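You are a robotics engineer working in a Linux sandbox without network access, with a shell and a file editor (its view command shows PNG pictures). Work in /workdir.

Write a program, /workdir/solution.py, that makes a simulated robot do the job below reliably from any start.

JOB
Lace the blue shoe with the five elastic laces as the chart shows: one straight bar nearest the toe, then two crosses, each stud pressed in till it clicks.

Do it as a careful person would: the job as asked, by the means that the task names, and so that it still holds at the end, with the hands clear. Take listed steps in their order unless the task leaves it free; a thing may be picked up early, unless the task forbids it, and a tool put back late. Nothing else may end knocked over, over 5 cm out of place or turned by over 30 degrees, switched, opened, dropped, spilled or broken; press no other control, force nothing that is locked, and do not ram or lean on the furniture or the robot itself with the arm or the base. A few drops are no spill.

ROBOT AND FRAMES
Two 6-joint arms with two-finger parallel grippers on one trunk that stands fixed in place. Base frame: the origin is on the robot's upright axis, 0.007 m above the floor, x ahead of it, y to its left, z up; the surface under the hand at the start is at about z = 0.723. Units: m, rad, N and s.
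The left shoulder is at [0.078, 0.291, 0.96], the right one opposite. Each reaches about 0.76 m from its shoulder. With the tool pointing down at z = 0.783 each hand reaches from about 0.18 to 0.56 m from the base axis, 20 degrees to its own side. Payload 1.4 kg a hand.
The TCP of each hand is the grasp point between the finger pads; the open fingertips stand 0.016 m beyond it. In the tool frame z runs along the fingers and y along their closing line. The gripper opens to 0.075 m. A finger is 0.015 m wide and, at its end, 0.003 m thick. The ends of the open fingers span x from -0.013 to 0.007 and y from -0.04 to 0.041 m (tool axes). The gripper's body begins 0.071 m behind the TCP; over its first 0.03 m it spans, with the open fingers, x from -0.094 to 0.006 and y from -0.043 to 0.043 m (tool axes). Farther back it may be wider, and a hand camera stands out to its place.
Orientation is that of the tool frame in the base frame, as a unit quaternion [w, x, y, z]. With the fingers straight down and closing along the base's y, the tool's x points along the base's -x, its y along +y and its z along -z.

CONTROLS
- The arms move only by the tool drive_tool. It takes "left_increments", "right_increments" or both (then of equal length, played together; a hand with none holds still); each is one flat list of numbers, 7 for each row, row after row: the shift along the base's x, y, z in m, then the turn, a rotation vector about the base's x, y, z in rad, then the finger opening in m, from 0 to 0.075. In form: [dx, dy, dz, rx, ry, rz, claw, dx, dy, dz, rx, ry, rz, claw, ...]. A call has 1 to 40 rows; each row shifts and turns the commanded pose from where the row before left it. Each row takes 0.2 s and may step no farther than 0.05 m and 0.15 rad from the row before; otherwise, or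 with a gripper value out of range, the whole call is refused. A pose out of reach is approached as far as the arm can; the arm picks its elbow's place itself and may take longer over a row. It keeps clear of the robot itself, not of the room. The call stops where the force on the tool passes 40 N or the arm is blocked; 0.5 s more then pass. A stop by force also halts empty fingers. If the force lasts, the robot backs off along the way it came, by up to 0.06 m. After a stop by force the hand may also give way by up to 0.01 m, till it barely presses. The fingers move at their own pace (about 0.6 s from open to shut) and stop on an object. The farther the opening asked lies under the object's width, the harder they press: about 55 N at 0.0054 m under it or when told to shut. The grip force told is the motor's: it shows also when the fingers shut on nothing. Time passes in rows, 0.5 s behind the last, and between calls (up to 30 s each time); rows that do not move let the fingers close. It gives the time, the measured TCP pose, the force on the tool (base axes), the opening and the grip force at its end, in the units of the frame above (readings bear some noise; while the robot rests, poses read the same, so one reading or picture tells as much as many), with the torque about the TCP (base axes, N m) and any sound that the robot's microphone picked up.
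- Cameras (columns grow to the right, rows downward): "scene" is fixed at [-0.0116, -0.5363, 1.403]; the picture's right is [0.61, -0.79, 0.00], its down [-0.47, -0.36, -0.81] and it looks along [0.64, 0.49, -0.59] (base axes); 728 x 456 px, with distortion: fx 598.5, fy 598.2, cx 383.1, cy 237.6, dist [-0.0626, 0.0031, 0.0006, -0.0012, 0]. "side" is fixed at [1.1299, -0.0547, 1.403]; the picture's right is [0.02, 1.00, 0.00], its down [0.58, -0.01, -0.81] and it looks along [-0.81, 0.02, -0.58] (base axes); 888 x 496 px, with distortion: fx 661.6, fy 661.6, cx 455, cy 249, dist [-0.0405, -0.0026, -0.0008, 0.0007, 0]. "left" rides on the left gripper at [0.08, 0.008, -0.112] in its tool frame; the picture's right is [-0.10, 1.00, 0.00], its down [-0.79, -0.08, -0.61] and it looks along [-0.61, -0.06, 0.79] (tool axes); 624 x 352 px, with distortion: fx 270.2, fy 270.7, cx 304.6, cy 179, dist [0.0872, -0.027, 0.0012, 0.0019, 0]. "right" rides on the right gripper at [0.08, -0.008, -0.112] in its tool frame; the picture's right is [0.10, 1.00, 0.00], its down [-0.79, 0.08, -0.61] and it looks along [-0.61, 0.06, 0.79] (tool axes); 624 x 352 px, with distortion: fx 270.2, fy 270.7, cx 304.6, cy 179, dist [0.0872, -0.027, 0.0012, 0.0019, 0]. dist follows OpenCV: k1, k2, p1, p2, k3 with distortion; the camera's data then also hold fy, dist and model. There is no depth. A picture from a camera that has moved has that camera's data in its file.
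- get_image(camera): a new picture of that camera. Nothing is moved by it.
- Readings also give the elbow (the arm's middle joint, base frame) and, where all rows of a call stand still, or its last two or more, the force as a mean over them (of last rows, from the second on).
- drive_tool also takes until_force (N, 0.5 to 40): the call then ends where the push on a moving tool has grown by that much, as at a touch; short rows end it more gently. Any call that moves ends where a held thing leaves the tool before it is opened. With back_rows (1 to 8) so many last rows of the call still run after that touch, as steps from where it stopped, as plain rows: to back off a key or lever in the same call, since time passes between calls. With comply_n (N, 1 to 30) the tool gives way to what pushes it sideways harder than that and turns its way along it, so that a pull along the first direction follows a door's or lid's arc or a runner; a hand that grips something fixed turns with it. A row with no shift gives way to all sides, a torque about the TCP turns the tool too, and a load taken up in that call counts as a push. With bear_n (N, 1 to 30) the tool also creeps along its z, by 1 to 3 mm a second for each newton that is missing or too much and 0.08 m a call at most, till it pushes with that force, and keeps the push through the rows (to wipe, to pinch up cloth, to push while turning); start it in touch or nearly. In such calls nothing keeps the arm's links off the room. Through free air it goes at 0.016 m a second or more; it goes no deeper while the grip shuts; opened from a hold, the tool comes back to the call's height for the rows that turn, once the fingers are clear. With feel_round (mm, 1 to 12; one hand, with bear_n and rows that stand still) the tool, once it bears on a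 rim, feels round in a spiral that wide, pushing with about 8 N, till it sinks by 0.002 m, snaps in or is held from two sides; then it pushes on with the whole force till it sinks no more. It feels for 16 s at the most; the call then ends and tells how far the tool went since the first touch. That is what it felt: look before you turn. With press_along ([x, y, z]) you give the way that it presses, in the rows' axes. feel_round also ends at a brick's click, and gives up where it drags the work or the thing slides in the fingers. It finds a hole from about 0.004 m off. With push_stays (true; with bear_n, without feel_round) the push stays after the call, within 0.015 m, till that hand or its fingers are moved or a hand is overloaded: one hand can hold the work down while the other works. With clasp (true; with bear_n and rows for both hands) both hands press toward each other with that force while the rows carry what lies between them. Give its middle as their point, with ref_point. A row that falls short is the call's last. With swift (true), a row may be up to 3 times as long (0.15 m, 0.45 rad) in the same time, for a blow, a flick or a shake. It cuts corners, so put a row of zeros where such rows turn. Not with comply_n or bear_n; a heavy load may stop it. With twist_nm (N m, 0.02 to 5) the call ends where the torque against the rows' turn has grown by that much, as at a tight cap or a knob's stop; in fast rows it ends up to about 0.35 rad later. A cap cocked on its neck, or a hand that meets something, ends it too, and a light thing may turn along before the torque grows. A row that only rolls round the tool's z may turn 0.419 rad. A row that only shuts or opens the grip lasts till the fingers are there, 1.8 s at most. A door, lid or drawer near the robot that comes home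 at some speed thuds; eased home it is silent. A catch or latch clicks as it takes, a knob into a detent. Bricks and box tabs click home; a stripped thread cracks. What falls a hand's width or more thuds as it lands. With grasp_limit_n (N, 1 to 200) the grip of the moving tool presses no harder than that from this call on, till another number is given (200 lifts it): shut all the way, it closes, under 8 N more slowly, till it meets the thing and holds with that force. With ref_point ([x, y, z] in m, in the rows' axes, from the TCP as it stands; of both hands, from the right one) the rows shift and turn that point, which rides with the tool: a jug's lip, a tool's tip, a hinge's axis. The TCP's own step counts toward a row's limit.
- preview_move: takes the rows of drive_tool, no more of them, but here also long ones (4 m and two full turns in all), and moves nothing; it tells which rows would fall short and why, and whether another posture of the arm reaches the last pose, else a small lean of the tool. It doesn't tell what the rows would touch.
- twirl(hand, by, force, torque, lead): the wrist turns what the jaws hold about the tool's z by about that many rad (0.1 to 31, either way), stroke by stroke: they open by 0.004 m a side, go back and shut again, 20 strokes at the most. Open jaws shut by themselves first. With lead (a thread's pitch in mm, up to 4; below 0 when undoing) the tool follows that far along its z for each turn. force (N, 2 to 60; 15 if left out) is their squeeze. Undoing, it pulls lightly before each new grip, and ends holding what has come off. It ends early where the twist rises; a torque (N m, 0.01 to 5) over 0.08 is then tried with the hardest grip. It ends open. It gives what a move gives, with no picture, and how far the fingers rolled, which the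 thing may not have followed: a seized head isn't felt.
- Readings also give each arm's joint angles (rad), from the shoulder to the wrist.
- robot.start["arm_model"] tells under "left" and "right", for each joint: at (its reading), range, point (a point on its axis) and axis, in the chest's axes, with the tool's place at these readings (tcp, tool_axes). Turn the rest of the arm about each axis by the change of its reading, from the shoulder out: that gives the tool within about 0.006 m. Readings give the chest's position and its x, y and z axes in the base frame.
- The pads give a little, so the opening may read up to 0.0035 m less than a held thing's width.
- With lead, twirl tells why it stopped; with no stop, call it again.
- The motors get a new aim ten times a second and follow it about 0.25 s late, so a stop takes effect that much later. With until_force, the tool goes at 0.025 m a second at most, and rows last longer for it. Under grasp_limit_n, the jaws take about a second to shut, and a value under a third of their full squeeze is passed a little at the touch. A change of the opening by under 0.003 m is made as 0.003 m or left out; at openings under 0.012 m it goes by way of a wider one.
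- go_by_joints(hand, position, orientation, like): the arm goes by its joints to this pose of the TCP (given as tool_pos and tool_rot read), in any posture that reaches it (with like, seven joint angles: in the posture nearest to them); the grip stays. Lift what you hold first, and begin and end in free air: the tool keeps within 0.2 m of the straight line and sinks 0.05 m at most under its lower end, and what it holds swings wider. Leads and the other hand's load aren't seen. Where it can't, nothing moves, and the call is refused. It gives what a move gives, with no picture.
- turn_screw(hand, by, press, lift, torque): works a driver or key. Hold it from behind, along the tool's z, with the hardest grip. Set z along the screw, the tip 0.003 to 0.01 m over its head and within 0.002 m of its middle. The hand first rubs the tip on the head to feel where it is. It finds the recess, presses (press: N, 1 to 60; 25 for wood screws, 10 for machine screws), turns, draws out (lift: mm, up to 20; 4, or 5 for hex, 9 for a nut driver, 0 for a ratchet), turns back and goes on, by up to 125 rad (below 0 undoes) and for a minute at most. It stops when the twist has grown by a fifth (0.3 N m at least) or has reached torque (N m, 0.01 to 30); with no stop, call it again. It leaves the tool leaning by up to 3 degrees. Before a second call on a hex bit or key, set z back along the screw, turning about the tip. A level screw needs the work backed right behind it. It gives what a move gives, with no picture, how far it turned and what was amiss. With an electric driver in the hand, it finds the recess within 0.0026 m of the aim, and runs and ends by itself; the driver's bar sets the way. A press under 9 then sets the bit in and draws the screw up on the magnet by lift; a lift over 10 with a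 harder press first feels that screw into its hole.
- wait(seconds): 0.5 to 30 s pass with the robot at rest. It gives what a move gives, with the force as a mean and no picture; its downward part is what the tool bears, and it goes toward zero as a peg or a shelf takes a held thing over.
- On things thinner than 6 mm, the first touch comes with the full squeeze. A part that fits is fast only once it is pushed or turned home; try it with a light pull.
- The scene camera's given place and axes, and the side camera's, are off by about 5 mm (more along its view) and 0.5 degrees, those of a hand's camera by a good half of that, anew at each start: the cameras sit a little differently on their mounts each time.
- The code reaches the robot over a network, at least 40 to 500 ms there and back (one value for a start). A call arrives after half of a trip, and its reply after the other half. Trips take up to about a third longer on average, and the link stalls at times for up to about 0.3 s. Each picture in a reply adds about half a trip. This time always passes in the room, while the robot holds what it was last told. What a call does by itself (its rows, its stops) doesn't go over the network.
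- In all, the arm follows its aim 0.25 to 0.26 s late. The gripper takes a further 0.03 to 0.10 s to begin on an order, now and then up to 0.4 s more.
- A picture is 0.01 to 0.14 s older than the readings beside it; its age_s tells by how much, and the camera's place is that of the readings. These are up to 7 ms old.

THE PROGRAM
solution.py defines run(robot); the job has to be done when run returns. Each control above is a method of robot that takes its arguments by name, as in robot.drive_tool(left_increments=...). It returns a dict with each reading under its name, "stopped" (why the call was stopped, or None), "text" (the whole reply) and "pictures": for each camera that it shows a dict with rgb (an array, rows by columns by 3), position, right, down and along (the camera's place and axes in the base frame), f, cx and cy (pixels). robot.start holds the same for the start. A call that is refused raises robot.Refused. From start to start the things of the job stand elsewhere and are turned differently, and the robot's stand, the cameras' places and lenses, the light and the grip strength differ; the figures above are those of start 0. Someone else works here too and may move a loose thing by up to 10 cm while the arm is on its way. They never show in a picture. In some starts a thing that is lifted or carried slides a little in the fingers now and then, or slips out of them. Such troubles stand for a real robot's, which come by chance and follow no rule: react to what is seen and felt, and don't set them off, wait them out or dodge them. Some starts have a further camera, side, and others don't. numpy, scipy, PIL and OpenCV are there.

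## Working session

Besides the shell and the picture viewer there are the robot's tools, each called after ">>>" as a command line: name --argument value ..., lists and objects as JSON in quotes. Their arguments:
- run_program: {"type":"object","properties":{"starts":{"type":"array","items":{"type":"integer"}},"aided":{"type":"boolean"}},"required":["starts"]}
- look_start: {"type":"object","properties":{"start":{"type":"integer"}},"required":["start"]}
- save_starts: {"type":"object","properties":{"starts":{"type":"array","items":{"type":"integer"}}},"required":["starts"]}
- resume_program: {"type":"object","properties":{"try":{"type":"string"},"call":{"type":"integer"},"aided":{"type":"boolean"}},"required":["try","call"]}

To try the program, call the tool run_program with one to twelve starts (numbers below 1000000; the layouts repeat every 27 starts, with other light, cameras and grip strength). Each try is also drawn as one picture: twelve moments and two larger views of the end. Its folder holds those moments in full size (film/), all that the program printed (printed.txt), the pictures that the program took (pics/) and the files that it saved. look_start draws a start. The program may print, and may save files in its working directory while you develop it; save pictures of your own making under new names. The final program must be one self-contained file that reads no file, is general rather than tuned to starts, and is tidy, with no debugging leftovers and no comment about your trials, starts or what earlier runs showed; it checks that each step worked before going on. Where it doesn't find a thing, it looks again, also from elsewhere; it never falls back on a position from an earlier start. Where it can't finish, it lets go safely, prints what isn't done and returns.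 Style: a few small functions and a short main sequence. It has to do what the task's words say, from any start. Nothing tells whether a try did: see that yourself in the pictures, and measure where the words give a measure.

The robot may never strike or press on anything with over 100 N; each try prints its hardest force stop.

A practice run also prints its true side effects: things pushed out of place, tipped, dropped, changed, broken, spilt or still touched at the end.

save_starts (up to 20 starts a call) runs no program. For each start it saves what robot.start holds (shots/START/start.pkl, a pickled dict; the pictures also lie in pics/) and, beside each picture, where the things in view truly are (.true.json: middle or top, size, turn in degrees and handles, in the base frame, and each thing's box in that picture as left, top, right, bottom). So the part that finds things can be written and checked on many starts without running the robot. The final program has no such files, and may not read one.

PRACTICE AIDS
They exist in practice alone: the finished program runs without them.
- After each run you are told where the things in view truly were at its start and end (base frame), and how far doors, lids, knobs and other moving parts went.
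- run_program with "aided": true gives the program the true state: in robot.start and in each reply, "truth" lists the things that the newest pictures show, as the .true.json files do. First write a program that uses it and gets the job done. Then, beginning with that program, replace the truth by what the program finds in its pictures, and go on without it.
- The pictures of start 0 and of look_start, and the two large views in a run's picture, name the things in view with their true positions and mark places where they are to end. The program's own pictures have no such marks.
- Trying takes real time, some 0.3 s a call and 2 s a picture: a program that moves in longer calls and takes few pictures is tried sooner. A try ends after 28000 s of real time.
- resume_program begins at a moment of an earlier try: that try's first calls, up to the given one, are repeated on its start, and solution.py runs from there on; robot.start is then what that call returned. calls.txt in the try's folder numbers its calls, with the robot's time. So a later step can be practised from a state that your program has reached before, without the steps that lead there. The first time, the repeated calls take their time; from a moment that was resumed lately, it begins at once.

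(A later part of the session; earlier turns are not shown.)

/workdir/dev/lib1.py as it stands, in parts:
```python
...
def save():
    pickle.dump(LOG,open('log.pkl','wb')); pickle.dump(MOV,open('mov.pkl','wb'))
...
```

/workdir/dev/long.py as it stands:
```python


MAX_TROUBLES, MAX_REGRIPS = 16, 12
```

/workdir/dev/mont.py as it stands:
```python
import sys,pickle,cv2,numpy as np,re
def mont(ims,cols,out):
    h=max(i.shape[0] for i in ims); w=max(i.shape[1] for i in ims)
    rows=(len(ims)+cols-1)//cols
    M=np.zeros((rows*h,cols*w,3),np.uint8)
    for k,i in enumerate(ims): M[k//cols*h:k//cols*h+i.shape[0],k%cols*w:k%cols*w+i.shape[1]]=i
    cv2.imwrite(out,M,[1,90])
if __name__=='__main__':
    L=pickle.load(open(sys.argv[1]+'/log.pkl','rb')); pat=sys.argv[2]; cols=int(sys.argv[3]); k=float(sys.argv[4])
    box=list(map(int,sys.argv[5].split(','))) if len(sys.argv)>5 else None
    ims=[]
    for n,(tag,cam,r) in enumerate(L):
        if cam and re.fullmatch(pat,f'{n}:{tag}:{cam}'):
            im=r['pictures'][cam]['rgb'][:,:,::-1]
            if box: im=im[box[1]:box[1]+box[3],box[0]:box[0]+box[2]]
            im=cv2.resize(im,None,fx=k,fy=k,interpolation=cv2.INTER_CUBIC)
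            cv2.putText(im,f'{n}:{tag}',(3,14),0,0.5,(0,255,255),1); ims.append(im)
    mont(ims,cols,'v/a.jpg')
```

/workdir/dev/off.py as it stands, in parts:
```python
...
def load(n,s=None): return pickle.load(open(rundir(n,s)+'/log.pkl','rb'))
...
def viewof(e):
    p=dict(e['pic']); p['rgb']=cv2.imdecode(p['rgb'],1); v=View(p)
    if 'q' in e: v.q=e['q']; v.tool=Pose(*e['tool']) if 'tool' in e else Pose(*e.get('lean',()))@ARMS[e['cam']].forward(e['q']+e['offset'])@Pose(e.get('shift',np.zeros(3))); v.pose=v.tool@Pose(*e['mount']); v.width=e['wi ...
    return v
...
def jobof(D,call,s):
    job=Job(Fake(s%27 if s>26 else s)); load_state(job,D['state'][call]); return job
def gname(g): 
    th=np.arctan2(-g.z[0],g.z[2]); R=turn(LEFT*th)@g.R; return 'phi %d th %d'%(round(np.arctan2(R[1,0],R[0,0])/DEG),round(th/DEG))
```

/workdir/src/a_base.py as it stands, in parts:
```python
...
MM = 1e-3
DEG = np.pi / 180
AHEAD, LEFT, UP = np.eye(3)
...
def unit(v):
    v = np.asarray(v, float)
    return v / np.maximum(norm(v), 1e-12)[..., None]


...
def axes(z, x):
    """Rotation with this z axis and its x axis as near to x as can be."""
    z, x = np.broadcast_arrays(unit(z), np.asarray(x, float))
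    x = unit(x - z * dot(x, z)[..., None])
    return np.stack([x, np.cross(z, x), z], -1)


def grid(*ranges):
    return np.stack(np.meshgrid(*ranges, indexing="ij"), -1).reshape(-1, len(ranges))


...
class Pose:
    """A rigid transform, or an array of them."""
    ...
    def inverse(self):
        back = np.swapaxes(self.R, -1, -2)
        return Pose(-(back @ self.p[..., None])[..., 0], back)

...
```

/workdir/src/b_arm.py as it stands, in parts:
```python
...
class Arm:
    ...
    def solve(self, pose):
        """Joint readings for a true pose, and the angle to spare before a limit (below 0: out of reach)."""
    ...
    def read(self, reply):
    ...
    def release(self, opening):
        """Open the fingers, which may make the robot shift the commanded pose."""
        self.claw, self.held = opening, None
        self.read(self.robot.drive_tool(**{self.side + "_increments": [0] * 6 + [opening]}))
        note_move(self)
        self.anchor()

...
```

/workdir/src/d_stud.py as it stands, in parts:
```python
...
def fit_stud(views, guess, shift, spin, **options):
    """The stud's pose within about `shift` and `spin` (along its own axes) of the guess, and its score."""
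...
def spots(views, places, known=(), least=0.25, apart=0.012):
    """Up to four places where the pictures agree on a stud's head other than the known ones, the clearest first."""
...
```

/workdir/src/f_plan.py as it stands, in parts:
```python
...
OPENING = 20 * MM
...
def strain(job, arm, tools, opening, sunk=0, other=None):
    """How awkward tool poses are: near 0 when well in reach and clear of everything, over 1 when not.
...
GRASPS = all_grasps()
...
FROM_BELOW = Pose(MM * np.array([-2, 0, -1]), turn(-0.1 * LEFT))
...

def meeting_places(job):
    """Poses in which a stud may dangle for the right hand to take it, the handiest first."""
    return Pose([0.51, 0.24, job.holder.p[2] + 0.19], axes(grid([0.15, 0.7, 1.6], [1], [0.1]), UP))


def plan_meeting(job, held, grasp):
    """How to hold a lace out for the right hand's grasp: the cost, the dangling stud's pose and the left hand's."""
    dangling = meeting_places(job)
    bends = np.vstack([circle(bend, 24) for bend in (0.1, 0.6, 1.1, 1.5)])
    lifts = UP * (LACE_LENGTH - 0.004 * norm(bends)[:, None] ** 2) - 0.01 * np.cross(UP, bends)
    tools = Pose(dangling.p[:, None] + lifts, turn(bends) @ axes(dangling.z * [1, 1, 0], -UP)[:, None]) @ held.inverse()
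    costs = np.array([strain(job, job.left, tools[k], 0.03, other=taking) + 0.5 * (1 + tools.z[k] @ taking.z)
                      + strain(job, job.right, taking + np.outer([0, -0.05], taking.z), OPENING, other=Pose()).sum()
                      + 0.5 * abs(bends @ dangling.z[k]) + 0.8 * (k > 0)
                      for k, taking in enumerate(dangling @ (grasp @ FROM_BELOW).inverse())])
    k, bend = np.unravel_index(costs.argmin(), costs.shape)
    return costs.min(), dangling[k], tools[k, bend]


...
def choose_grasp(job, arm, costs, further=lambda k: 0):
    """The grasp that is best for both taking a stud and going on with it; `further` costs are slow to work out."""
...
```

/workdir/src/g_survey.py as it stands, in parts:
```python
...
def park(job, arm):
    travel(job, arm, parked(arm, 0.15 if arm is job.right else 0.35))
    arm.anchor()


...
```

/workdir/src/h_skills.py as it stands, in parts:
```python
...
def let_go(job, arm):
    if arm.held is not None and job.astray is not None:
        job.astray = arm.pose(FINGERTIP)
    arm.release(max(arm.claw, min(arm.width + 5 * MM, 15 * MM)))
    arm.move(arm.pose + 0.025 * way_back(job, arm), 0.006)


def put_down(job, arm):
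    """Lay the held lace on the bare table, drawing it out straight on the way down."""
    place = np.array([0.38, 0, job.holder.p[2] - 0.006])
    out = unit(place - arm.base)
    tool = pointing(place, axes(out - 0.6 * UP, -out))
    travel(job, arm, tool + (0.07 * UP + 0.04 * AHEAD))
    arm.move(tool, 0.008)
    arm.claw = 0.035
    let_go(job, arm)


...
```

>>> run_program --starts '[30028,30026,30010,30015]' --aided true

```text
start 30028: the program ran to its end; ended at 1643 s after 753 calls; force stops 0; side effects: elastic a is still touched; elastic b is still touched; elastic is still touched; picture: runs/063_start30028/film.png
truly, at the start (base frame, m): orange elastic lace middle [0.565, 0.062, 0.756]; lace stud middle [0.534, 0.061, 0.756], turned -89.0 degrees; lace stud middle [0.596, 0.062, 0.756], turned 91.0 degrees; orange elastic lace middle [0.566, 0.02, 0.756]; lace stud middle [0.535, 0.019, 0.756], turned -89.0 degrees; lace stud middle [0.597, 0.02, 0.756], turned 91.0 degrees; orange elastic lace middle [0.567, -0.022, 0.756]; lace stud middle [0.536, -0.023, 0.756], turned -89.0 degrees; lace stud middle [0.598, -0.022, 0.756], turned 91.0 degrees; orange elastic lace middle [0.568, -0.064, 0.756]; lace stud middle [0.537, -0.065, 0.756], turned -89.0 degrees; lace stud middle [0.599, -0.064, 0.756], turned 91.0 degrees; orange elastic lace middle [0.569, -0.106, 0.756]; lace stud middle [0.538, -0.107, 0.756], turned -89.0 degrees; lace stud middle [0.6, -0.106, 0.756], turned 91.0 degrees; blue shoe tongue middle [0.413, -0.471, 0.84], turned to -6.5 degrees (shut -43.0, open 0.0)
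truly, at the end (base frame, m): orange elastic lace middle [0.374, -0.456, 0.833]; lace stud middle [0.362, -0.475, 0.834], turned -21.0 degrees; lace stud middle [0.379, -0.433, 0.834], turned 157.0 degrees; orange elastic lace middle [0.395, -0.464, 0.845]; lace stud middle [0.376, -0.481, 0.842], turned -39.0 degrees; lace stud middle [0.407, -0.444, 0.85], turned 137.0 degrees; orange elastic lace middle [0.508, 0.248, 0.975]; lace stud middle [0.505, 0.255, 0.948], turned 68.0 degrees; lace stud middle [0.498, 0.245, 1.0], turned -172.0 degrees; orange elastic lace middle [0.568, -0.064, 0.756]; lace stud middle [0.537, -0.065, 0.756], turned -89.0 degrees; lace stud middle [0.599, -0.064, 0.756], turned 91.0 degrees; orange elastic lace middle [0.569, -0.106, 0.756]; lace stud middle [0.538, -0.107, 0.756], turned -89.0 degrees; lace stud middle [0.6, -0.106, 0.756], turned 91.0 degrees; lace holder middle [0.567, -0.022, 0.746], turned -89.0 degrees
truly, parts that move: blue shoe tongue turns from -43 (shut) to 0 (open) degrees: -6.5 at the start, -6.6 to -6.5 on the way, -6.5 at the end
Taking a new grip: INJECTED miss.
Trying again: the right hand holds no stud.
Trying again: the right hand holds no stud.
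Trying again: the right hand holds no stud.
Trying again: the right hand holds no stud.
Trying again: the right hand holds no stud.
Trying again: the right hand holds no stud.
Trying again: the right hand holds no stud.
Trying again: the right hand holds no stud.
Trying again: the right hand holds no stud.
Trying again: the right hand holds no stud.
Trying again: the right hand holds no stud.
Trying again: the right hand holds no stud.
Trying again: the right hand holds no stud.
Trying again: the right hand holds no stud.
Trying again: the right hand holds no stud.
Trying again: the right hand holds no stud.
RuntimeError: enough

start 30026: the program ran to its end; ended at 2959 s after 1170 calls; force stops 0; side effects: none; picture: runs/063_start30026/film.png
truly, at the start (base frame, m): orange elastic lace middle [0.664, 0.247, 0.752]; lace stud middle [0.637, 0.263, 0.752], turned -121.0 degrees; lace stud middle [0.69, 0.231, 0.752], turned 59.0 degrees; orange elastic lace middle [0.642, 0.211, 0.752]; lace stud middle [0.616, 0.227, 0.752], turned -121.0 degrees; lace stud middle [0.669, 0.195, 0.752], turned 59.0 degrees; orange elastic lace middle [0.621, 0.175, 0.752]; lace stud middle [0.594, 0.191, 0.752], turned -121.0 degrees; lace stud middle [0.647, 0.159, 0.752], turned 59.0 degrees; orange elastic lace middle [0.599, 0.139, 0.752]; lace stud middle [0.573, 0.155, 0.752], turned -121.0 degrees; lace stud middle [0.626, 0.123, 0.752], turned 59.0 degrees; orange elastic lace middle [0.578, 0.103, 0.752]; lace stud middle [0.551, 0.118, 0.752], turned -121.0 degrees; lace stud middle [0.604, 0.087, 0.752], turned 59.0 degrees; blue shoe tongue middle [0.481, -0.193, 0.836], turned to -6.5 degrees (shut -43.0, open 0.0)
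truly, at the end (base frame, m): orange elastic lace middle [0.488, -0.199, 0.855]; lace stud middle [0.494, -0.224, 0.856], turned 13.0 degrees; lace stud middle [0.489, -0.173, 0.854], turned 171.0 degrees; orange elastic lace middle [0.488, -0.194, 0.855]; lace stud middle [0.478, -0.217, 0.854], turned -11.0 degrees; lace stud middle [0.506, -0.176, 0.856], turned 149.0 degrees; orange elastic lace middle [0.455, -0.189, 0.839]; lace stud middle [0.462, -0.213, 0.846], turned 6.0 degrees; lace stud middle [0.459, -0.165, 0.838], turned 123.0 degrees; orange elastic lace middle [0.438, -0.184, 0.827]; lace stud middle [0.432, -0.205, 0.83], turned -15.0 degrees; lace stud middle [0.444, -0.162, 0.829], turned 168.0 degrees; orange elastic lace middle [0.462, -0.189, 0.839]; lace stud middle [0.447, -0.209, 0.838], turned -47.0 degrees; lace stud middle [0.474, -0.169, 0.846], turned 140.0 degrees; blue shoe tongue middle [0.484, -0.196, 0.836], turned to -6.8 degrees (shut -43.0, open 0.0)
truly, parts that move: blue shoe tongue turns from -43 (shut) to 0 (open) degrees: -6.5 at the start, -6.8 to -6.5 on the way, -6.8 at the end
Taking a new grip: INJECTED miss.
Trying again: there is no room to take hold of the stud.
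Trying again: there is no room to take hold of the stud.
Trying again: there is no room to take hold of the stud.
Trying again: there is no room to take hold of the stud.
Trying again: there is no room to take hold of the stud.
Trying again: there is no room to take hold of the stud.
Taking a new grip: the stud cannot be brought to its eyelet in this grip.
Taking a new grip: INJECTED before hover.
Taking a new grip: INJECTED miss.
All ten studs have clicked home.

start 30010: the program ran to its end; ended at 2555 s after 1012 calls; force stops 0; side effects: none; picture: runs/063_start30010/film.png
truly, at the start (base frame, m): orange elastic lace middle [0.676, 0.137, 0.753]; lace stud middle [0.646, 0.145, 0.753], turned -106.0 degrees; lace stud middle [0.706, 0.128, 0.753], turned 74.0 degrees; orange elastic lace middle [0.665, 0.097, 0.753]; lace stud middle [0.635, 0.105, 0.753], turned -106.0 degrees; lace stud middle [0.694, 0.088, 0.753], turned 74.0 degrees; orange elastic lace middle [0.653, 0.056, 0.753]; lace stud middle [0.623, 0.065, 0.753], turned -106.0 degrees; lace stud middle [0.683, 0.048, 0.753], turned 74.0 degrees; orange elastic lace middle [0.641, 0.016, 0.753]; lace stud middle [0.612, 0.024, 0.753], turned -106.0 degrees; lace stud middle [0.671, 0.007, 0.753], turned 74.0 degrees; orange elastic lace middle [0.63, -0.025, 0.753]; lace stud middle [0.6, -0.016, 0.753], turned -106.0 degrees; lace stud middle [0.659, -0.033, 0.753], turned 74.0 degrees; blue shoe tongue middle [0.519, -0.367, 0.837], turned to -6.5 degrees (shut -43.0, open 0.0)
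truly, at the end (base frame, m): orange elastic lace middle [0.469, -0.356, 0.83]; lace stud middle [0.471, -0.378, 0.831], turned -11.0 degrees; lace stud middle [0.48, -0.334, 0.831], turned 169.0 degrees; orange elastic lace middle [0.498, -0.36, 0.84]; lace stud middle [0.486, -0.382, 0.839], turned -24.0 degrees; lace stud middle [0.51, -0.34, 0.848], turned 144.0 degrees; orange elastic lace middle [0.498, -0.363, 0.841]; lace stud middle [0.495, -0.337, 0.839], turned -175.0 degrees; lace stud middle [0.501, -0.385, 0.848], turned 17.0 degrees; orange elastic lace middle [0.528, -0.365, 0.857]; lace stud middle [0.516, -0.388, 0.856], turned -23.0 degrees; lace stud middle [0.543, -0.345, 0.857], turned 152.0 degrees; orange elastic lace middle [0.525, -0.368, 0.857]; lace stud middle [0.533, -0.393, 0.858], turned 17.0 degrees; lace stud middle [0.526, -0.344, 0.856], turned 144.0 degrees; blue shoe tongue middle [0.522, -0.366, 0.837], turned to -6.5 degrees (shut -43.0, open 0.0)
truly, parts that move: blue shoe tongue turns from -43 (shut) to 0 (open) degrees: -6.5 at the start, -6.6 to -6.5 on the way, -6.5 at the end
Taking a new grip: INJECTED miss.
Taking a new grip: INJECTED before hover.
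Trying again: the right hand holds no stud.
Taking a new grip: INJECTED miss.
Trying again: the right hand holds no stud.
Taking a new grip: the right arm was stopped.
All ten studs have clicked home.

start 30015: the program ran to its end; ended at 2687 s after 989 calls; force stops 1, the hardest at 44 N; side effects: elastic a is still touched; elastic b is still touched; picture: runs/063_start30015/film.png
truly, at the start (base frame, m): orange elastic lace middle [0.514, 0.299, 0.739]; lace stud middle [0.484, 0.293, 0.739], turned -79.0 degrees; lace stud middle [0.545, 0.305, 0.739], turned 101.0 degrees; orange elastic lace middle [0.523, 0.258, 0.739]; lace stud middle [0.492, 0.252, 0.739], turned -79.0 degrees; lace stud middle [0.553, 0.264, 0.739], turned 101.0 degrees; orange elastic lace middle [0.531, 0.217, 0.739]; lace stud middle [0.5, 0.21, 0.739], turned -79.0 degrees; lace stud middle [0.561, 0.223, 0.739], turned 101.0 degrees; orange elastic lace middle [0.539, 0.175, 0.739]; lace stud middle [0.509, 0.169, 0.739], turned -79.0 degrees; lace stud middle [0.569, 0.181, 0.739], turned 101.0 degrees; orange elastic lace middle [0.547, 0.134, 0.739]; lace stud middle [0.517, 0.128, 0.739], turned -79.0 degrees; lace stud middle [0.578, 0.14, 0.739], turned 101.0 degrees; lace holder middle [0.531, 0.217, 0.73], turned -79.0 degrees
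truly, at the end (base frame, m): orange elastic lace middle [0.52, -0.188, 0.816]; lace stud middle [0.518, -0.211, 0.817], turned 1.0 degrees; lace stud middle [0.511, -0.167, 0.817], turned -167.0 degrees; orange elastic lace middle [0.541, -0.185, 0.829]; lace stud middle [0.533, -0.209, 0.826], turned -19.0 degrees; lace stud middle [0.541, -0.162, 0.834], turned 165.0 degrees; orange elastic lace middle [0.516, 0.246, 0.959]; lace stud middle [0.514, 0.251, 0.93], turned 85.0 degrees; lace stud middle [0.52, 0.251, 0.986], turned 170.0 degrees; orange elastic lace middle [0.539, 0.175, 0.739]; lace stud middle [0.509, 0.169, 0.739], turned -79.0 degrees; lace stud middle [0.569, 0.181, 0.739], turned 101.0 degrees; orange elastic lace middle [0.547, 0.134, 0.739]; lace stud middle [0.517, 0.128, 0.739], turned -79.0 degrees; lace stud middle [0.578, 0.14, 0.739], turned 101.0 degrees; lace holder middle [0.53, 0.216, 0.73], turned -79.0 degrees
truly, parts that move: blue shoe tongue turns from -43 (shut) to 0 (open) degrees: -6.5 at the start, -8.3 to -6.4 on the way, -7.9 at the end
Taking a new grip: INJECTED miss.
Trying again: there is no room for the right hand to get there.
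Taking a new grip: the stud cannot be brought to its eyelet in this grip.
Taking a new grip: the stud cannot be brought to its eyelet in this grip.
Trying again: the right hand holds no stud.
Trying again: the right hand holds no stud.
Trying again: the right hand holds no stud.
Trying again: the right hand holds no stud.
Trying again: the right hand holds no stud.
Trying again: the right hand holds no stud.
Trying again: the right hand holds no stud.
Trying again: the right hand holds no stud.
Trying again: the right hand holds no stud.
Trying again: the right hand holds no stud.
Trying again: the right hand holds no stud.
Trying again: the right hand holds no stud.
Trying again: the right hand holds no stud.
RuntimeError: enough
```

```bash
cd /workdir && for s in 30028 30015; do f=runs/063_start$s/out.txt; n=$(grep -n "holds no stud" $f | sed -n 1p | cut -d: -f1); echo == $s $n; sed -n "$((n-12)),$((n+9))p" $f | cut -c1-190; done; python - <<'E'
import cv2,numpy as np,glob
T=[]
for s in (30028,30015):
    F=sorted(glob.glob(f'/workdir/runs/063_start{s}/pics/*_right.png'),key=lambda f:int(f.split('/')[-1].split('_')[0]))[-4:]
    for f in F:
        t=cv2.resize(cv2.imread(f)[90:230,180:360],None,fx=1.5,fy=1.5,interpolation=cv2.INTER_CUBIC); cv2.putText(t,f.split('/')[-1][:4],(2,14),0,.5,(0,255,0),1); T.append(t)
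cv2.imwrite('/workdir/v/a.jpg',np.vstack([np.hstack(T[i:i+4]) for i in range(0,8,4)]))
E
```

```text
== 30028 788
settle [-0.19 -3.96  0.85] [-0.81 -1.94 -5.38 -2.86  0.58  3.93]
  [379] r t=894.5 lag [ 6 29 19 16 10 -8] F [1.0, 0.7, 2.4] w 0.025 0.0  
settle [ 0.37 -3.31  0.42] [-1.31 -1.37 -4.62 -0.12  0.35 -7.09]
  [380] r t=896.0 lag [12 30 21  8  9 16] F [1.1, 0.8, 2.5] w 0.025 0.1  
settle [ 0.01 -2.17  0.42] [-0.48 -1.34 -2.66 -0.08  0.42 -3.49]
refind [1.25 1.   0.1 ] 0.789
  [382] r t=897.9 lag [ 12  33 -26  20  13   6] F [-7.6, -7.3, 3.8] w 0.025 0.1  
settle [ 0.17 -0.89 -0.78] [-0.16 -3.09  6.11 -4.88  5.67  1.38]
refind [-0.75 -0.75 -0.07] 0.821
  [384] r t=899.6 lag [ 11  28 -19  20   8 -17] F [-6.8, -8.0, 3.8] w 0.025 0.1  
settle [-0.13  0.42  0.37] [ 0.64  2.95 -3.23 -2.35  0.43  4.74]
  [385] r t=901.6 lag [  6  15 -10   9   8  -8] F [-4.4, -4.7, 1.8] w 0.0 38.1  
!!!! TROUBLE the right hand holds no stud check_held<close_on<hand_over<advance<lace
  [388] r t=904.6 lag [  6  15 -10   9   8  -8] F [-3.9, -3.9, 2.6] w 0.006 0.1  
  [390] r t=908.0 lag [-11  31 -24  21 -14   7] F [-11.0, -6.3, 3.4] w 0.006 0.1  
   best for the right hand to get there 0.017
  [391] r t=916.6 lag [ -9 -16  13  19  20  14] F [5.1, 1.4, 1.2] w 0.006 0.0  
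  [392] r t=917.6 lag [ -9 -16  13  19  20  14] F [6.0, 2.2, 1.7] w 0.006 0.1  
==== STATE 393 seated [5, 0, 7, 1]
   best to take hold of the stud 0.087
meeting 1.474 [0.15 0.98 0.1 ]
   best for the left hand to get there 0.135
== 30015 1455
settle [-1.    0.4  -0.56] [ 0.96 -2.84  7.03 -3.97  0.63  1.63]
  [680] r t=1953.2 lag [  6  32 -24  24   9 -20] F [-7.0, -7.1, 4.8] w 0.025 0.0  ['stops so far: 1, the hardest at 44 N']
settle [-0.45 -0.99  0.26] [ 0.1  -1.51 -0.03 -0.75 -0.53  1.68]
  [681] r t=1955.1 lag [  5  27 -10  10   8 -17] F [-4.4, -4.3, 3.5] w 0.025 0.1  ['stops so far: 1, the hardest at 44 N']
settle [ 0.41  1.92 -0.04] [ 0.25  4.09 -2.27  1.1  -0.56 -2.34]
  [682] r t=1957.0 lag [  6 -27  15 -20   8  14] F [3.2, 3.1, -2.8] w 0.025 0.2  ['stops so far: 1, the hardest at 44 N']
settle [ 0.7   1.96 -0.04] [-0.16  3.59 -2.79  3.14 -0.62  2.27]
  [683] r t=1959.0 lag [  6 -29  15 -20   7 -14] F [5.9, 5.5, -3.6] w 0.025 0.1  ['stops so far: 1, the hardest at 44 N']
settle [ 0.72  1.7  -0.34] [-0.37  3.43 -1.29  1.24 -0.41 -4.33]
  [684] r t=1960.9 lag [  5 -32  16 -21   7  16] F [5.6, 5.4, -4.1] w 0.025 0.0  ['stops so far: 1, the hardest at 44 N']
settle [ 0.63  1.74 -0.28] [-0.28  3.28 -1.36  1.17 -0.44 -0.74]
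  [685] r t=1963.0 lag [  6 -17   8 -10   7  10] F [0.2, 0.5, -1.4] w 0.0 34.1  ['stops so far: 1, the hardest at 44 N']
!!!! TROUBLE the right hand holds no stud check_held<close_on<hand_over<advance<lace
  [688] r t=1967.1 lag [  6 -17   8 -10   7  10] F [1.3, 1.2, -1.5] w 0.006 0.1  ['stops so far: 1, the hardest at 44 N']
  [690] r t=1971.2 lag [-13  30 -20 -23 -20  12] F [-7.5, -4.8, 3.5] w 0.006 0.1  ['stops so far: 1, the hardest at 44 N']
   best for the right hand to get there 0.013
  [691] r t=1980.2 lag [-13 -12  14  13  14  13] F [4.1, 1.3, 1.7] w 0.006 0.0  ['stops so far: 1, the hardest at 44 N']
==== STATE 692 seated [5, 0, 7, 1]
   best to take hold of the stud 0.115
meeting 1.077 [0.15 0.98 0.1 ]
   best for the left hand to get there 0.056
  [693] l t=1985.4 lag [  9 -27   8 -13  15  10] F [6.8, 3.7, 1.3] w 0.01 51.2  ['stops so far: 1, the hardest at 44 N']
```

View /workdir/v/a.jpg

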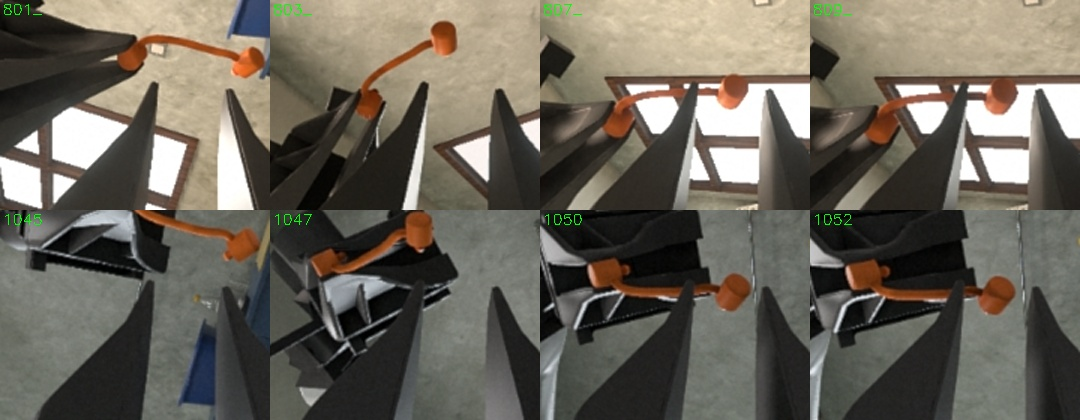

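```bash
cd /workdir && cat dev/st.py; grep -h "TROUBLE" runs/063_start30026/out.txt runs/063_start30010/out.txt | cut -c1-150 | uniq -c; grep -h "TROUBLE" runs/063_start30015/out.txt | cut -c1-150 | uniq -c; echo; grep "STATE\|TROUBLE\|^meeting\|best to take" runs/063_start30026/out.txt | sed -n '/INJECTED miss/,/INJECTED before/p' | cut -c1-70 | head -40 | tr '\n' '|'; echo; for s in 30028 30015; do grep "STATE\|TROUBLE" runs/063_start$s/out.txt | grep -B2 -m1 "holds no" | cut -c1-60; done; grep -n -m1 -B6 "hardest at 44" runs/063_start30015/out.txt | cut -c1-170; grep -n -A24 "^def hand_over" src/h_skills.py
```

```text
# usage: st.py run[:start] call  -> prints python defining SAVED
import sys,pickle,glob,base64
a=sys.argv[1].split(':'); d=glob.glob(f'/workdir/runs/{int(a[0]):03d}_*'+(f'start{a[1]}' if len(a)>1 else ''))[0]
st=pickle.load(open(d+'/log.pkl','rb'))['state'][int(sys.argv[2])]
print("import base64,pickle\nSAVED=pickle.loads(base64.b64decode(%r))"%base64.b64encode(pickle.dumps(st)))
      1 !!!! TROUBLE INJECTED miss enter<insert<seat
      6 !!!! TROUBLE there is no room to take hold of the stud best_of<choose_grasp<plan_pickup<take_loose<take_from_shoe<advance<lace
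      1 !!!! TROUBLE the stud cannot be brought to its eyelet in this grip insert<seat
      1 !!!! TROUBLE INJECTED before hover hover<insert<seat
      2 !!!! TROUBLE INJECTED miss enter<insert<seat
      1 !!!! TROUBLE INJECTED before hover hover<insert<seat
      1 !!!! TROUBLE the right hand holds no stud check_held<close_on<hand_over<advance<lace
      1 !!!! TROUBLE INJECTED miss enter<insert<seat
      1 !!!! TROUBLE the right hand holds no stud check_held<close_on<hand_over<advance<lace
      1 !!!! TROUBLE the right arm was stopped drive<follow<move<enter<enter<insert<seat
      1 !!!! TROUBLE INJECTED miss enter<insert<seat
      1 !!!! TROUBLE there is no room for the right hand to get there best_of<travel<close_on<take_loose<take_astray<advance<lace
      2 !!!! TROUBLE the stud cannot be brought to its eyelet in this grip insert<seat
     13 !!!! TROUBLE the right hand holds no stud check_held<close_on<hand_over<advance<lace
      1     if TROUBLES[0] > globals().get('MAX_TROUBLES', 9): raise RuntimeError('enough')

!!!! TROUBLE INJECTED miss enter<insert<seat|==== STATE 289 seated [5, 0, 7, 1]|   best to take hold of the stud 1.781|==== STATE 318 seated [5, 0, 7, 1]|   best to take hold of the stud 1.514|meeting 52.796 [0.15 0.98 0.1 ]|==== STATE 323 seated [5, 0, 7, 1]|   best to take hold of the stud 1.571|==== STATE 354 seated [5, 0, 7, 1]|   best to take hold of the stud 1.618|meeting 5.951 [0.15 0.98 0.1 ]|   best to take hold of the stud 0.72|==== STATE 375 seated [5, 0, 7, 1]|==== STATE 398 seated [5, 0, 7, 1]|   best to take hold of the stud 1.085|==== STATE 426 seated [5, 0, 7, 1]|==== STATE 444 seated [5, 0, 7, 1, 6]|   best to take hold of the stud inf|!!!! TROUBLE there is no room to take hold of the stud best_of<choose_|==== STATE 464 seated [5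, 0, 7, 1, 6]|   best to take hold of the stud 6.284|!!!! TROUBLE there is no room to take hold of the stud best_of<choose_|==== STATE 484 seated [5, 0, 7, 1, 6]|   best to take hold of the stud 6.627|!!!! TROUBLE there is no room to take hold of the stud best_of<choose_|==== STATE 504 seated [5, 0, 7, 1, 6]|   best to take hold of the stud 6.749|!!!! TROUBLE there is no room to take hold of the stud best_of<choose_|==== STATE 530 seated [5, 0, 7, 1, 6]|   best to take hold of the stud inf|!!!! TROUBLE there is no room to take hold of the stud best_of<choose_|==== STATE 550 seated [5, 0, 7, 1, 6]|   best to take hold of the stud 6.087|!!!! TROUBLE there is no room to take hold of the stud best_of<choose_|==== STATE 570 seated [5, 0, 7, 1, 6]|   best to take hold of the stud 5.932|==== STATE 593 seated [5, 0, 7, 1, 6]|!!!! TROUBLE the stud cannot be brought to its eyelet in this grip ins|==== STATE 599 seated [5, 0, 7, 1, 6]|   best to take hold of the stud 0.302|
==== STATE 344 seated [5, 0, 7, 1]
==== STATE 369 seated [5, 0, 7, 1]
!!!! TROUBLE the right hand holds no stud check_held<close_o
==== STATE 639 seated [5, 0, 7, 1]
==== STATE 664 seated [5, 0, 7, 1]
!!!! TROUBLE the right hand holds no stud check_held<close_o
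1217-  [570] r t=1628.0 lag [ -47  131   53 -164    3  -21] F [-19.5, 2.7, 31.4] w 0.01 51.6  
1218-pressed [-0.12 36.  ] [-0.65  2.81  6.96]
1219-   PEG true [-6.73 16.6   4.37] mine [-1.05  4.13  6.73] tilt 27 of 31 yaw -169.0 of 115 shoe [ 505. -190.  802.] w 0.01
1220-  [571] r t=1630.7 lag [-54 133  57 -27 -23  15] F [-10.4, 4.4, 21.2] w 0.01 51.0  
1221-pressed [ 0.22 36.  ] [1.19 1.55 3.42]
1222-   PEG true [ 1.11 -3.5   1.46] mine [1.38 0.26 3.37] tilt 79 of 31 yaw -167.0 of 115 shoe [ 506. -190.  802.] w 0.01
1223:  [572] r t=1633.8 lag [ -53  137   33 -172   -2  -22] F [-2.2, -0.5, 3.7] w 0.01 51.0 stopped in row 9 (right hand): the force on the tool passed its limit at 44 N 
105:def hand_over(job):
106-    """Hold a lace out by one stud with the left hand, and let the right hand take the stud that dangles."""
107-    left, right = job.left, job.right
108-    tools = meeting_places(job)[0] @ (GRASPS @ FROM_BELOW).inverse()
109-    oddness = 2 - GRASPS.z[:, 2] - abs(GRASPS.x[:, 1])
110-    grasp = choose_grasp(job, right, strain(job, right, tools, OPENING, other=Pose()) + oddness)
111-    cost, dangling, giving = plan_meeting(job, left.held, grasp)
112-    note("meeting", cost, dangling.z)
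113-    if cost > 7:
114-        return put_down(job, left)
115-    tool = dangling @ (grasp @ FROM_BELOW).inverse()
116-    travel(job, left, giving)
117-    check_held(left)
118-    right.claw = OPENING + 5 * MM
119-    stud = find_dangling(job, right, dangling, tool)
120-    note("dangling", (stud.p - dangling.p) * 1e3)
121-    note_truth(stud.p, 0.08)
122-    tools = stud @ (GRASPS @ FROM_BELOW).inverse()
123-    costs = strain(job, right, tools, OPENING) + 0.2 * norm(rotvec(tools.R @ tool.R.T)) ** 2 + oddness
124-    close_on(job, right, stud, choose_grasp(job, right, costs) @ FROM_BELOW)
125-    right.held += 1.5 * MM * SIGHT  # the upper finger pushes the stud out by its cord, partly unseen
126-    left.release(0.03)
127-    park(job, left)
128-
129-
```

```bash
cd /workdir && python - <<'E'
import glob,collections,re
C=collections.Counter(); n=0
for f in sorted(glob.glob('runs/05[3-689]_*/out.txt')):
    k=0; n+=1
    for l in open(f):
        if l.startswith('==== STATE'): k=len(re.findall(r'\d+',l.split('seated')[1]))
        if l.startswith('!!!! TROUBLE'): C[('first' if k%2==0 else 'second',l[13:].strip().replace('<advance<lace','')[:110])]+=1
print(n,'runs')
for k,v in sorted(C.items()): print(v,*k)
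E
python - <<'E'
p='/workdir/src/h_skills.py'; s=open(p).read()
for a,b in [("""    if cost > 7:
        return put_down(job, left)
    tool = dangling @ (grasp @ FROM_BELOW).inverse()
""","""    if cost > 7 or len(job.missed) > 3:
        return put_down(job, left)
    tool = dangling @ (grasp @ FROM_BELOW).inverse()
    job.missed.append(tool.R)
"""),("""    left.release(0.03)
    park(job, left)
""","""    job.missed = []
    left.release(0.03)
    park(job, left)
"""),("""    arm.claw = 0.035
    let_go(job, arm)
""","""    arm.claw, job.missed = 0.035, []
    let_go(job, arm)
""")]:
    assert s.count(a)==1,a; s=s.replace(a,b)
open(p,'w').write(s)
p='/workdir/src/f_plan.py'; s=open(p).read()
i=s.index('def meeting_places'); j=s.index('def plan_meeting')
s=s[:i]+'''def meeting_places(job):
    """Poses in which a stud may dangle for the right hand to take it, the handiest first.

    After each miss its cord is taken to lean more toward that hand, which then comes from farther below.
    """
    rise = 0.1 + 0.15 * min(len(job.missed), 3)
    return Pose([0.51, 0.24, job.holder.p[2] + 0.19], axes(grid([0.15, 0.7, 1.6], [1], [rise]), UP))


'''+s[j:]
open(p,'w').write(s)
E
grep -n -A14 "^def load_state\|^def save_state" dev/hooks.py | cut -c1-170 | head -40
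cat > /tmp/t.py <<'E'
exec(open('/workdir/dev/off.py').read())
for s,c in ((30028,369),(30015,664)):
    D=load(63,s); job=jobof(D,c,s)
    for m in range(4):
        job.missed=[0]*m
        tools = meeting_places(job)[0] @ (GRASPS @ FROM_BELOW).inverse()
        oddness = 2 - GRASPS.z[:, 2] - abs(GRASPS.x[:, 1])
        g = choose_grasp(job, job.right, strain(job, job.right, tools, OPENING, other=Pose()) + oddness)
        cost,d,giving=plan_meeting(job,job.left.held,g); t=d@(g@FROM_BELOW).inverse()
        sys.stdout.write(f'{s} {m} {gname(g)} {cost:.2f} {t.z.round(2)} {job.right.solve(t)[1]:.2f}\n')
E
python /tmp/t.py | grep -v best
```

```text
37 runs
1 first something is in the way of the right hand settle<enter<insert<seat
2 first the right hand holds no stud check_held<close_on<hand_over
2 first the stud is not where it was refind<close_on<hand_over
1 second something is in the way of the right hand settle<close_on<take_loose<take_from_shoe
2 second something is in the way of the right hand settle<enter<insert<seat
6 second the peg keeps missing its eyelet enter<insert<seat
1 second the right arm was stopped drive<grip<close_on<take_loose<take_from_shoe
5 second the right hand holds no stud check_held<close_on<take_loose<take_from_shoe
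5 second the stud cannot be brought to its eyelet in this grip insert<seat
8 second there is no room to look best_of<peek<find_loose<take_from_shoe
28:def load_state(job, st):
29-    for k, v in st.items():
30-        if isinstance(v, tuple) and len(v) and isinstance(v[0], str) and v[0] == 'Arm': load_state(getattr(job, k), v[1])
31-        else: setattr(job, k, Pose(v[1], v[2]) if isinstance(v, tuple) and len(v) and isinstance(v[0], str) and v[0] == 'Pose' else v)
32-def note_truth(near, radius=0.03):
33-    for t in TRUTH[0] or []:
34-        if 'stud' in t['name'] and norm(np.subtract(t['centre'], near)) < radius: note('   TRUE', t['centre'], 'yaw', t['yaw'], 'tilt', t['tilt'])
35-class Spy:
36-    def __init__(s, robot): s._r = robot; s.start = robot.start; s.Refused = robot.Refused; TRUTH[0] = robot.start.get('truth')
37-    def __getattr__(s, name):
38-        def call(**kw):
39-            try: r = getattr(s._r, name)(**kw)
40-            except s.Refused as e: note('REFUSED', name, e, str(kw)[:900]); raise
41-            CALLS[0] += 1
42-            if r.get('truth'): TRUTH[0] = r['truth']
30028 0 phi -105 th 0 3.50 [0.15 0.97 0.2 ] 0.34
30028 1 phi -105 th 0 7.75 [0.55 0.78 0.3 ] 0.23
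30028 2 phi -75 th -10 7.89 [0.72 0.65 0.26] 0.08
30028 3 phi -135 th 15 6.88 [0.68 0.66 0.32] 0.24
30015 0 phi -105 th 5 2.65 [0.23 0.96 0.17] 0.32
30015 1 phi -105 th 10 3.87 [0.68 0.69 0.25] 0.28
30015 2 phi -120 th 15 2.86 [0.72 0.64 0.27] 0.27
30015 3 phi -135 th 20 2.20 [0.73 0.63 0.26] 0.28
```

```bash
cd /workdir && cp bak/src_060/f_plan.py src/f_plan.py && sed -i 's/if cost > 7 or len(job.missed) > 3:/if cost > 7 or len(job.missed) >= 3:/' src/h_skills.py && diff -r bak/src_060 src | grep -c '^[<>]'; grep -c "no room to look" runs/05[3-689]_*/out.txt | grep -v ':0'; python dev/st.py 63:30028 369 > /tmp/s.py && dev/mk.sh dev/long.py /tmp/s.py && grep -n -A14 "^def run" dev/hooks.py | cut -c1-160
```

```text
38
runs/055_start9009/out.txt:9
49:def run(robot):
50-    OUT[0] = open('out.txt', 'w')
51-    try: _run(Spy(robot))
52-    except Exception: note(traceback.format_exc()); print(traceback.format_exc().strip().split("\n")[-1])
53-    finally: pickle.dump(dict(log=LOG, mov=MOV, state=STATE), open('log.pkl', 'wb'))
54-def note_resume(job):
55-    if 'SAVED' in globals():
56-        load_state(job, SAVED)
57-        for k in ('find_work', 'survey_fingers', 'survey_holder', 'survey_shoe'): globals()[k] = lambda *a: None
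58-        if 'right_tool_pos' in job.robot.start: job.left.read(job.robot.start); job.right.read(job.robot.start)
59-def true_stud(near):
60-    S = [t for t in TRUTH[0] or [] if 'stud' in t['name'] and norm(np.subtract(t['centre'], near)) < 0.02]
61-    return min(S, key=lambda t: norm(np.subtract(t['centre'], near))) if S else None
62-def note_stud(stud, frame=None):
63-    t = true_stud(stud.p)
```

>>> resume_program --try "063_start30028" --call 369 --aided true

```text
start 30028: the program ran to its end; ended at 3187 s after 1056 calls; force stops 0; side effects: none; picture: runs/064_start30028/film.png
truly, at the start (base frame, m): orange elastic lace middle [0.565, 0.062, 0.756]; lace stud middle [0.534, 0.061, 0.756], turned -89.0 degrees; lace stud middle [0.596, 0.062, 0.756], turned 91.0 degrees; orange elastic lace middle [0.566, 0.02, 0.756]; lace stud middle [0.535, 0.019, 0.756], turned -89.0 degrees; lace stud middle [0.597, 0.02, 0.756], turned 91.0 degrees; orange elastic lace middle [0.567, -0.022, 0.756]; lace stud middle [0.536, -0.023, 0.756], turned -89.0 degrees; lace stud middle [0.598, -0.022, 0.756], turned 91.0 degrees; orange elastic lace middle [0.568, -0.064, 0.756]; lace stud middle [0.537, -0.065, 0.756], turned -89.0 degrees; lace stud middle [0.599, -0.064, 0.756], turned 91.0 degrees; orange elastic lace middle [0.569, -0.106, 0.756]; lace stud middle [0.538, -0.107, 0.756], turned -89.0 degrees; lace stud middle [0.6, -0.106, 0.756], turned 91.0 degrees; blue shoe tongue middle [0.413, -0.471, 0.84], turned to -6.5 degrees (shut -43.0, open 0.0)
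truly, at the end (base frame, m): orange elastic lace middle [0.374, -0.457, 0.833]; lace stud middle [0.364, -0.477, 0.834], turned -20.0 degrees; lace stud middle [0.379, -0.434, 0.834], turned 158.0 degrees; orange elastic lace middle [0.396, -0.464, 0.845]; lace stud middle [0.378, -0.482, 0.842], turned -38.0 degrees; lace stud middle [0.408, -0.444, 0.851], turned 138.0 degrees; orange elastic lace middle [0.398, -0.464, 0.85]; lace stud middle [0.393, -0.439, 0.842], turned -157.0 degrees; lace stud middle [0.392, -0.488, 0.851], turned 0.0 degrees; orange elastic lace middle [0.425, -0.475, 0.861]; lace stud middle [0.407, -0.493, 0.859], turned -54.0 degrees; lace stud middle [0.44, -0.454, 0.86], turned 141.0 degrees; orange elastic lace middle [0.425, -0.476, 0.863]; lace stud middle [0.423, -0.501, 0.86], turned -21.0 degrees; lace stud middle [0.423, -0.45, 0.859], turned 166.0 degrees; blue shoe tongue middle [0.416, -0.472, 0.84], turned to -6.4 degrees (shut -43.0, open 0.0)
truly, parts that move: blue shoe tongue turns from -43 (shut) to 0 (open) degrees: -6.5 at the start, -6.6 to -6.3 on the way, -6.4 at the end
Trying again: the right hand holds no stud.
Trying again: the right hand holds no stud.
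Trying again: the right hand holds no stud.
Trying again: the right hand holds no stud.
Trying again: the right hand holds no stud.
Trying again: the right hand holds no stud.
Taking a new grip: something is in the way of the right hand.
Trying again: the right arm was stopped.
Trying again: the right hand holds no stud.
Trying again: the right hand holds no stud.
Trying again: the right hand holds no stud.
Trying again: the right hand holds no stud.
Trying again: the right hand holds no stud.
Trying again: the right hand holds no stud.
Trying again: the right hand holds no stud.
Trying again: the right hand holds no stud.
All ten studs have clicked home.
```

```bash
cd /workdir && python - <<'E'
import re
o=[]
for l in open('/workdir/runs/064_start30028/out.txt'):
    if l.startswith('==== STATE'): o.append('\n'+l.split()[2]+' n%d'%len(re.findall(r'\d+',l.split('seated')[1])))
    elif l.startswith('!!!!'): o.append('! '+l[13:].strip().replace('<advance<lace','').split()[-1][-42:])
    elif l.startswith('meeting'): o.append('meet '+l.split()[1])
    elif l.startswith('dangling'): o.append(l.strip()[8:])
print(' '.join(o))
E
sed -n '/STATE 369/,/TROUBLE/p' runs/063_start30028/out.txt | grep -v "^  \[\|settle\|best" | cut -c1-150
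```

```text
0 n4 meet 3.509  [ 3.24  7.   -1.54  3.86  6.6  -2.42] [0.1  0.99 0.07] [0.19 0.97 0.12]  [ 3.22  8.12 -1.64] ! check_held<close_on<hand_over 
27 n4 meet 1.474  [-0.01 11.67 -1.64 -0.47 12.16 -2.35] [0.04 1.   0.09] [0.04 0.99 0.15]  [-0.66 13.53 -1.71] ! check_held<close_on<hand_over 
54 n4 meet 1.473  [-0.8  14.9  -6.26 -1.34 14.61 -4.74] [0.08 1.   0.02] [0.11 0.98 0.14]  [-0.37 12.01 -6.04] ! check_held<close_on<hand_over 
79 n4 meet 1.474 
84 n4 
117 n4 meet 2.644  [-12.78 -11.82  19.15 -11.62 -11.95  22.93] [0.04 0.98 0.17] [0.19 0.98 0.1 ]  [ -9.98 -17.88  18.79] ! check_held<close_on<hand_over 
142 n4 meet 1.017  [-12.11 -11.26  14.6  -10.96 -11.55  17.51] [0.07 0.98 0.19] [0.1  0.99 0.1 ]  [ -9.82 -16.2   13.96] ! check_held<close_on<hand_over 
164 n4 meet 1.018  [ -9.83 -15.01  13.59  -9.89 -15.85  14.44] [0.01 0.98 0.17] [0.27 0.96 0.1 ]  [ -9.28 -17.02  13.41] ! check_held<close_on<hand_over 
186 n4 meet 1.019 
191 n4 
220 n4 meet 4.142  [  8.35  -0.34 -12.96   7.93   0.64 -12.05] [-0.03  0.99  0.12] [-0.06  0.99  0.11]  [  8.4   -1.06 -12.87] 
242 n4 ! settle<enter<insert<seat 
269 n4 
298 n4 meet 3.875  [  2.77   2.01 -10.77   1.9    1.74  -9.56] [-0.06  0.99  0.08] [-0.01  0.99  0.12]  [  2.86  -0.12 -10.5 ] ! drive<grip<close_on<hand_over 
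329 n4 meet 1.794  [-0.08  8.02 -1.73 -0.91  7.91  0.66] [0.   0.99 0.11] [0.09 0.99 0.12]  [ 0.58  3.9  -1.53] ! check_held<close_on<hand_over 
351 n4 meet 1.796  [-2.64  4.91 -9.06 -2.66  4.64 -8.46] [0.01 1.   0.03] [0.06 0.99 0.12]  [-2.35  3.68 -9.03] ! check_held<close_on<hand_over 
373 n4 meet 1.796 
378 n4 
405 n4 meet 1.901  [ 5.51  4.09 -5.83  5.05  1.77 -4.99] [0.01 0.99 0.12] [0.16 0.98 0.1 ]  [ 5.79  0.9  -5.53] ! check_held<close_on<hand_over 
430 n4 meet 1.055  [ 0.52  4.   -2.09  0.55  2.14 -1.92] [-0.01  0.99  0.15] [0.13 0.99 0.07]  [ 0.81  2.11 -1.99] ! check_held<close_on<hand_over 
452 n4 meet 1.054  [ 2.81 -0.44  3.3   0.94  2.18  1.39] [0.06 1.   0.06] [0.08 0.99 0.11]  [0.55 5.76 3.29] ! check_held<close_on<hand_over 
475 n4 meet 1.104 
480 n4 
507 n4 meet 3.263  [ 7.43  3.58 -4.07  9.03  2.33 -5.69] [0.03 0.99 0.11] [0.23 0.96 0.18]  [ 7.78  4.98 -4.24] ! check_held<close_on<hand_over 
530 n4 meet 0.745  [ 8.93  6.74 -2.03  9.96  6.59 -2.14] [0.11 0.99 0.1 ] [0.23 0.95 0.2 ]  [ 9.49  6.5  -2.07] ! check_held<close_on<hand_over 
552 n4 meet 0.74  [  8.12   2.88 -17.4    9.02   3.3  -17.45] [0.07 0.99 0.08] [0.19 0.97 0.16]  [  8.58   3.04 -17.46] ! check_held<close_on<hand_over 
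574 n4 meet 0.74 
579 n4 
608 n4 meet 3.886  [ 2.83 -4.29 -6.3   3.16 -4.52 -3.67] [0.02 1.   0.08] [-0.01  0.99  0.17]  [ 4.18 -8.83 -6.01] 
632 n4 
654 n4 
677 n4 
693 n5 
715 n5 
729 n5 
746 n5 
760 n6 
780 n6 meet 1.872  [ 4.39  0.22 -4.47  4.07  0.58 -3.45] [-0.02  0.99  0.11] [0.05 1.   0.09]  [ 4.68 -1.38 -4.18] 
805 n6 
820 n7 
838 n7 
853 n7 
873 n7 
889 n8 
904 n8 meet 1.624  [ 2.7  -0.42 -8.45  1.98  0.49 -7.69] [-0.01  0.99  0.1 ] [0.03 1.   0.08]  [ 2.82 -1.27 -8.28] 
926 n8 
944 n9 
965 n9 
981 n9 
1002 n9 
1012 n9 
1029 n9
==== STATE 369 seated [5, 0, 7, 1]
meeting 3.509 [0.15 0.98 0.1 ]
held [ 2.12  0.   13.05] [ 1.  0. -0.] 0.482 moved 0.0
   ERR true-believed [0.31 0.98 4.07] tilt 67 vs 69
spot [514.5 244.5 946.8] 0.549
spot [517.5 232.5 948.3] 0.296
spot [510.  259.5 945.3] 0.29
spot [508.5 217.5 978.3] 0.273
dangling [ 3.89  6.06 -2.72  4.04  6.1  -2.12] [0.11 0.99 0.03] [0.21 0.97 0.12]
dangling [ 4.24  4.99 -2.62]
   TRUE [0.51, 0.247, 0.951] yaw 81.0 tilt 124
   TRUE [0.499, 0.248, 1.002] yaw -138.0 tilt 67
grasp [ 1.4   1.93 14.67] [0.11 0.1  0.99] [-0.25 -0.96  0.12] reach 0.132 -0.068 [-0.  0. -1.]
refind [1.25 1.   0.1 ] 0.789
refind [-0.75 -0.75 -0.07] 0.821
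!!!! TROUBLE the right hand holds no stud check_held<close_on<hand_over<advance<lace
```

```bash
cd /workdir && cat > dev/dg.py <<'E'
exec(open('/workdir/dev/off.py').read())
note=lambda *a:None
def cases(n,s):
    D=load(n,s); L=[e for e in D['log'] if e.get('cam')=='right' and 'q' in e]
    for a,b in zip(L,L[1:]):
        d=b['q']-a['q']
        if abs(d[5]-.8)<.1 and abs(d[:5]).max()<.03 and a['width']<.03: yield D,a,b
if __name__=='__main__':
  R=[]
  for n,s in ((64,30028),(63,30015),(63,30010),(63,30026)):
    for D,a,b in cases(n,s):
        V=[viewof(a),viewof(b)]
        S=[t for t in a['truth']+b['truth'] if 'stud' in t['name'] and t['centre'][2]>.89]; t=min(S,key=lambda t:t['centre'][2])
        d=Pose(t['centre'],axes([.15,1,.1],UP)); near=spots(V,d.p+grid(*[np.arange(-0.03,0.03,0.0015)]*3))[0]
        row=[t['tilt'],t['yaw']]
        for k in (1,4,8):
            st=[fit_stud([v],Pose(near,d.R),2*MM,k*np.array([.07,.04,.03]))[0] for v in V]; z=unit(st[0].z+st[1].z)
            row+=[np.arccos(-z[2])/DEG,np.arctan2(z[1],z[0])/DEG]
        R.append([s]+row)
  R=np.array(R); np.save('/tmp/dg.npy',R)
  for r in R[np.argsort(R[:,1])][::2]: sys.stdout.write(' '.join('%5.0f'%x for x in r)+'\n')
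  sys.stdout.write(f'{len(R)} rms tilt err {np.sqrt(((R[:,3::2]-R[:,1:2])**2).mean(0)).round(1)} max {abs(R[:,3::2]-R[:,1:2]).max(0).round()}\n')
E
timeout 570 python dev/dg.py 2>&1 | tail -40
```

```text
30028    95     2    95    88    93    89    93    89
30028    96     2    95    89    95    90    95    91
30015    96     2    96    87    98    90    98    90
30026    96    -2    95    85    93    93    93    94
30026    96    -2    96    86    98    92    97    92
30026    96     0    95    90    95    90    95    90
30010    96     0    94    90    95    91    95    90
30010    96    -4    96    87    95    90    95    91
30028    99    86    99    80   105   101   113   129
30026   111    17    98    92   108   107   109   108
30028   116    27    97    90   111   102   111   102
30010   119     0   100    89   110    99   115    92
30026   119     5   100    80   115    80   123    91
30010   121    18    96    92   105   106   114   106
30010   122   -29    98    85   106    84   120    54
30028   124   104    95    83   101    91   101    91
30015   126    75    93    79    86    73    86    73
30015   126    73    93    83    84    74    84    72
30015   126    74    93    79    85    75   126   101
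30015   126    74    90    80    83    77    82    77
30015   126    74    93    82    87    75   124   105
30015   127    75    92    77    86    74    84    76
30015   127    75    94    78    85    76   120   108
30028   128   -32    96    85    86    97    83    72
30028   131   113    97    87    87    87    85    85
30028   132   125    96    92    80    84    79    84
30015   132    75    93    78    81    76    81    76
30028   135   100    96    86    82    84    83    84
55 rms tilt err [24.9 29.9 27.6] max [40. 56. 53.]
```

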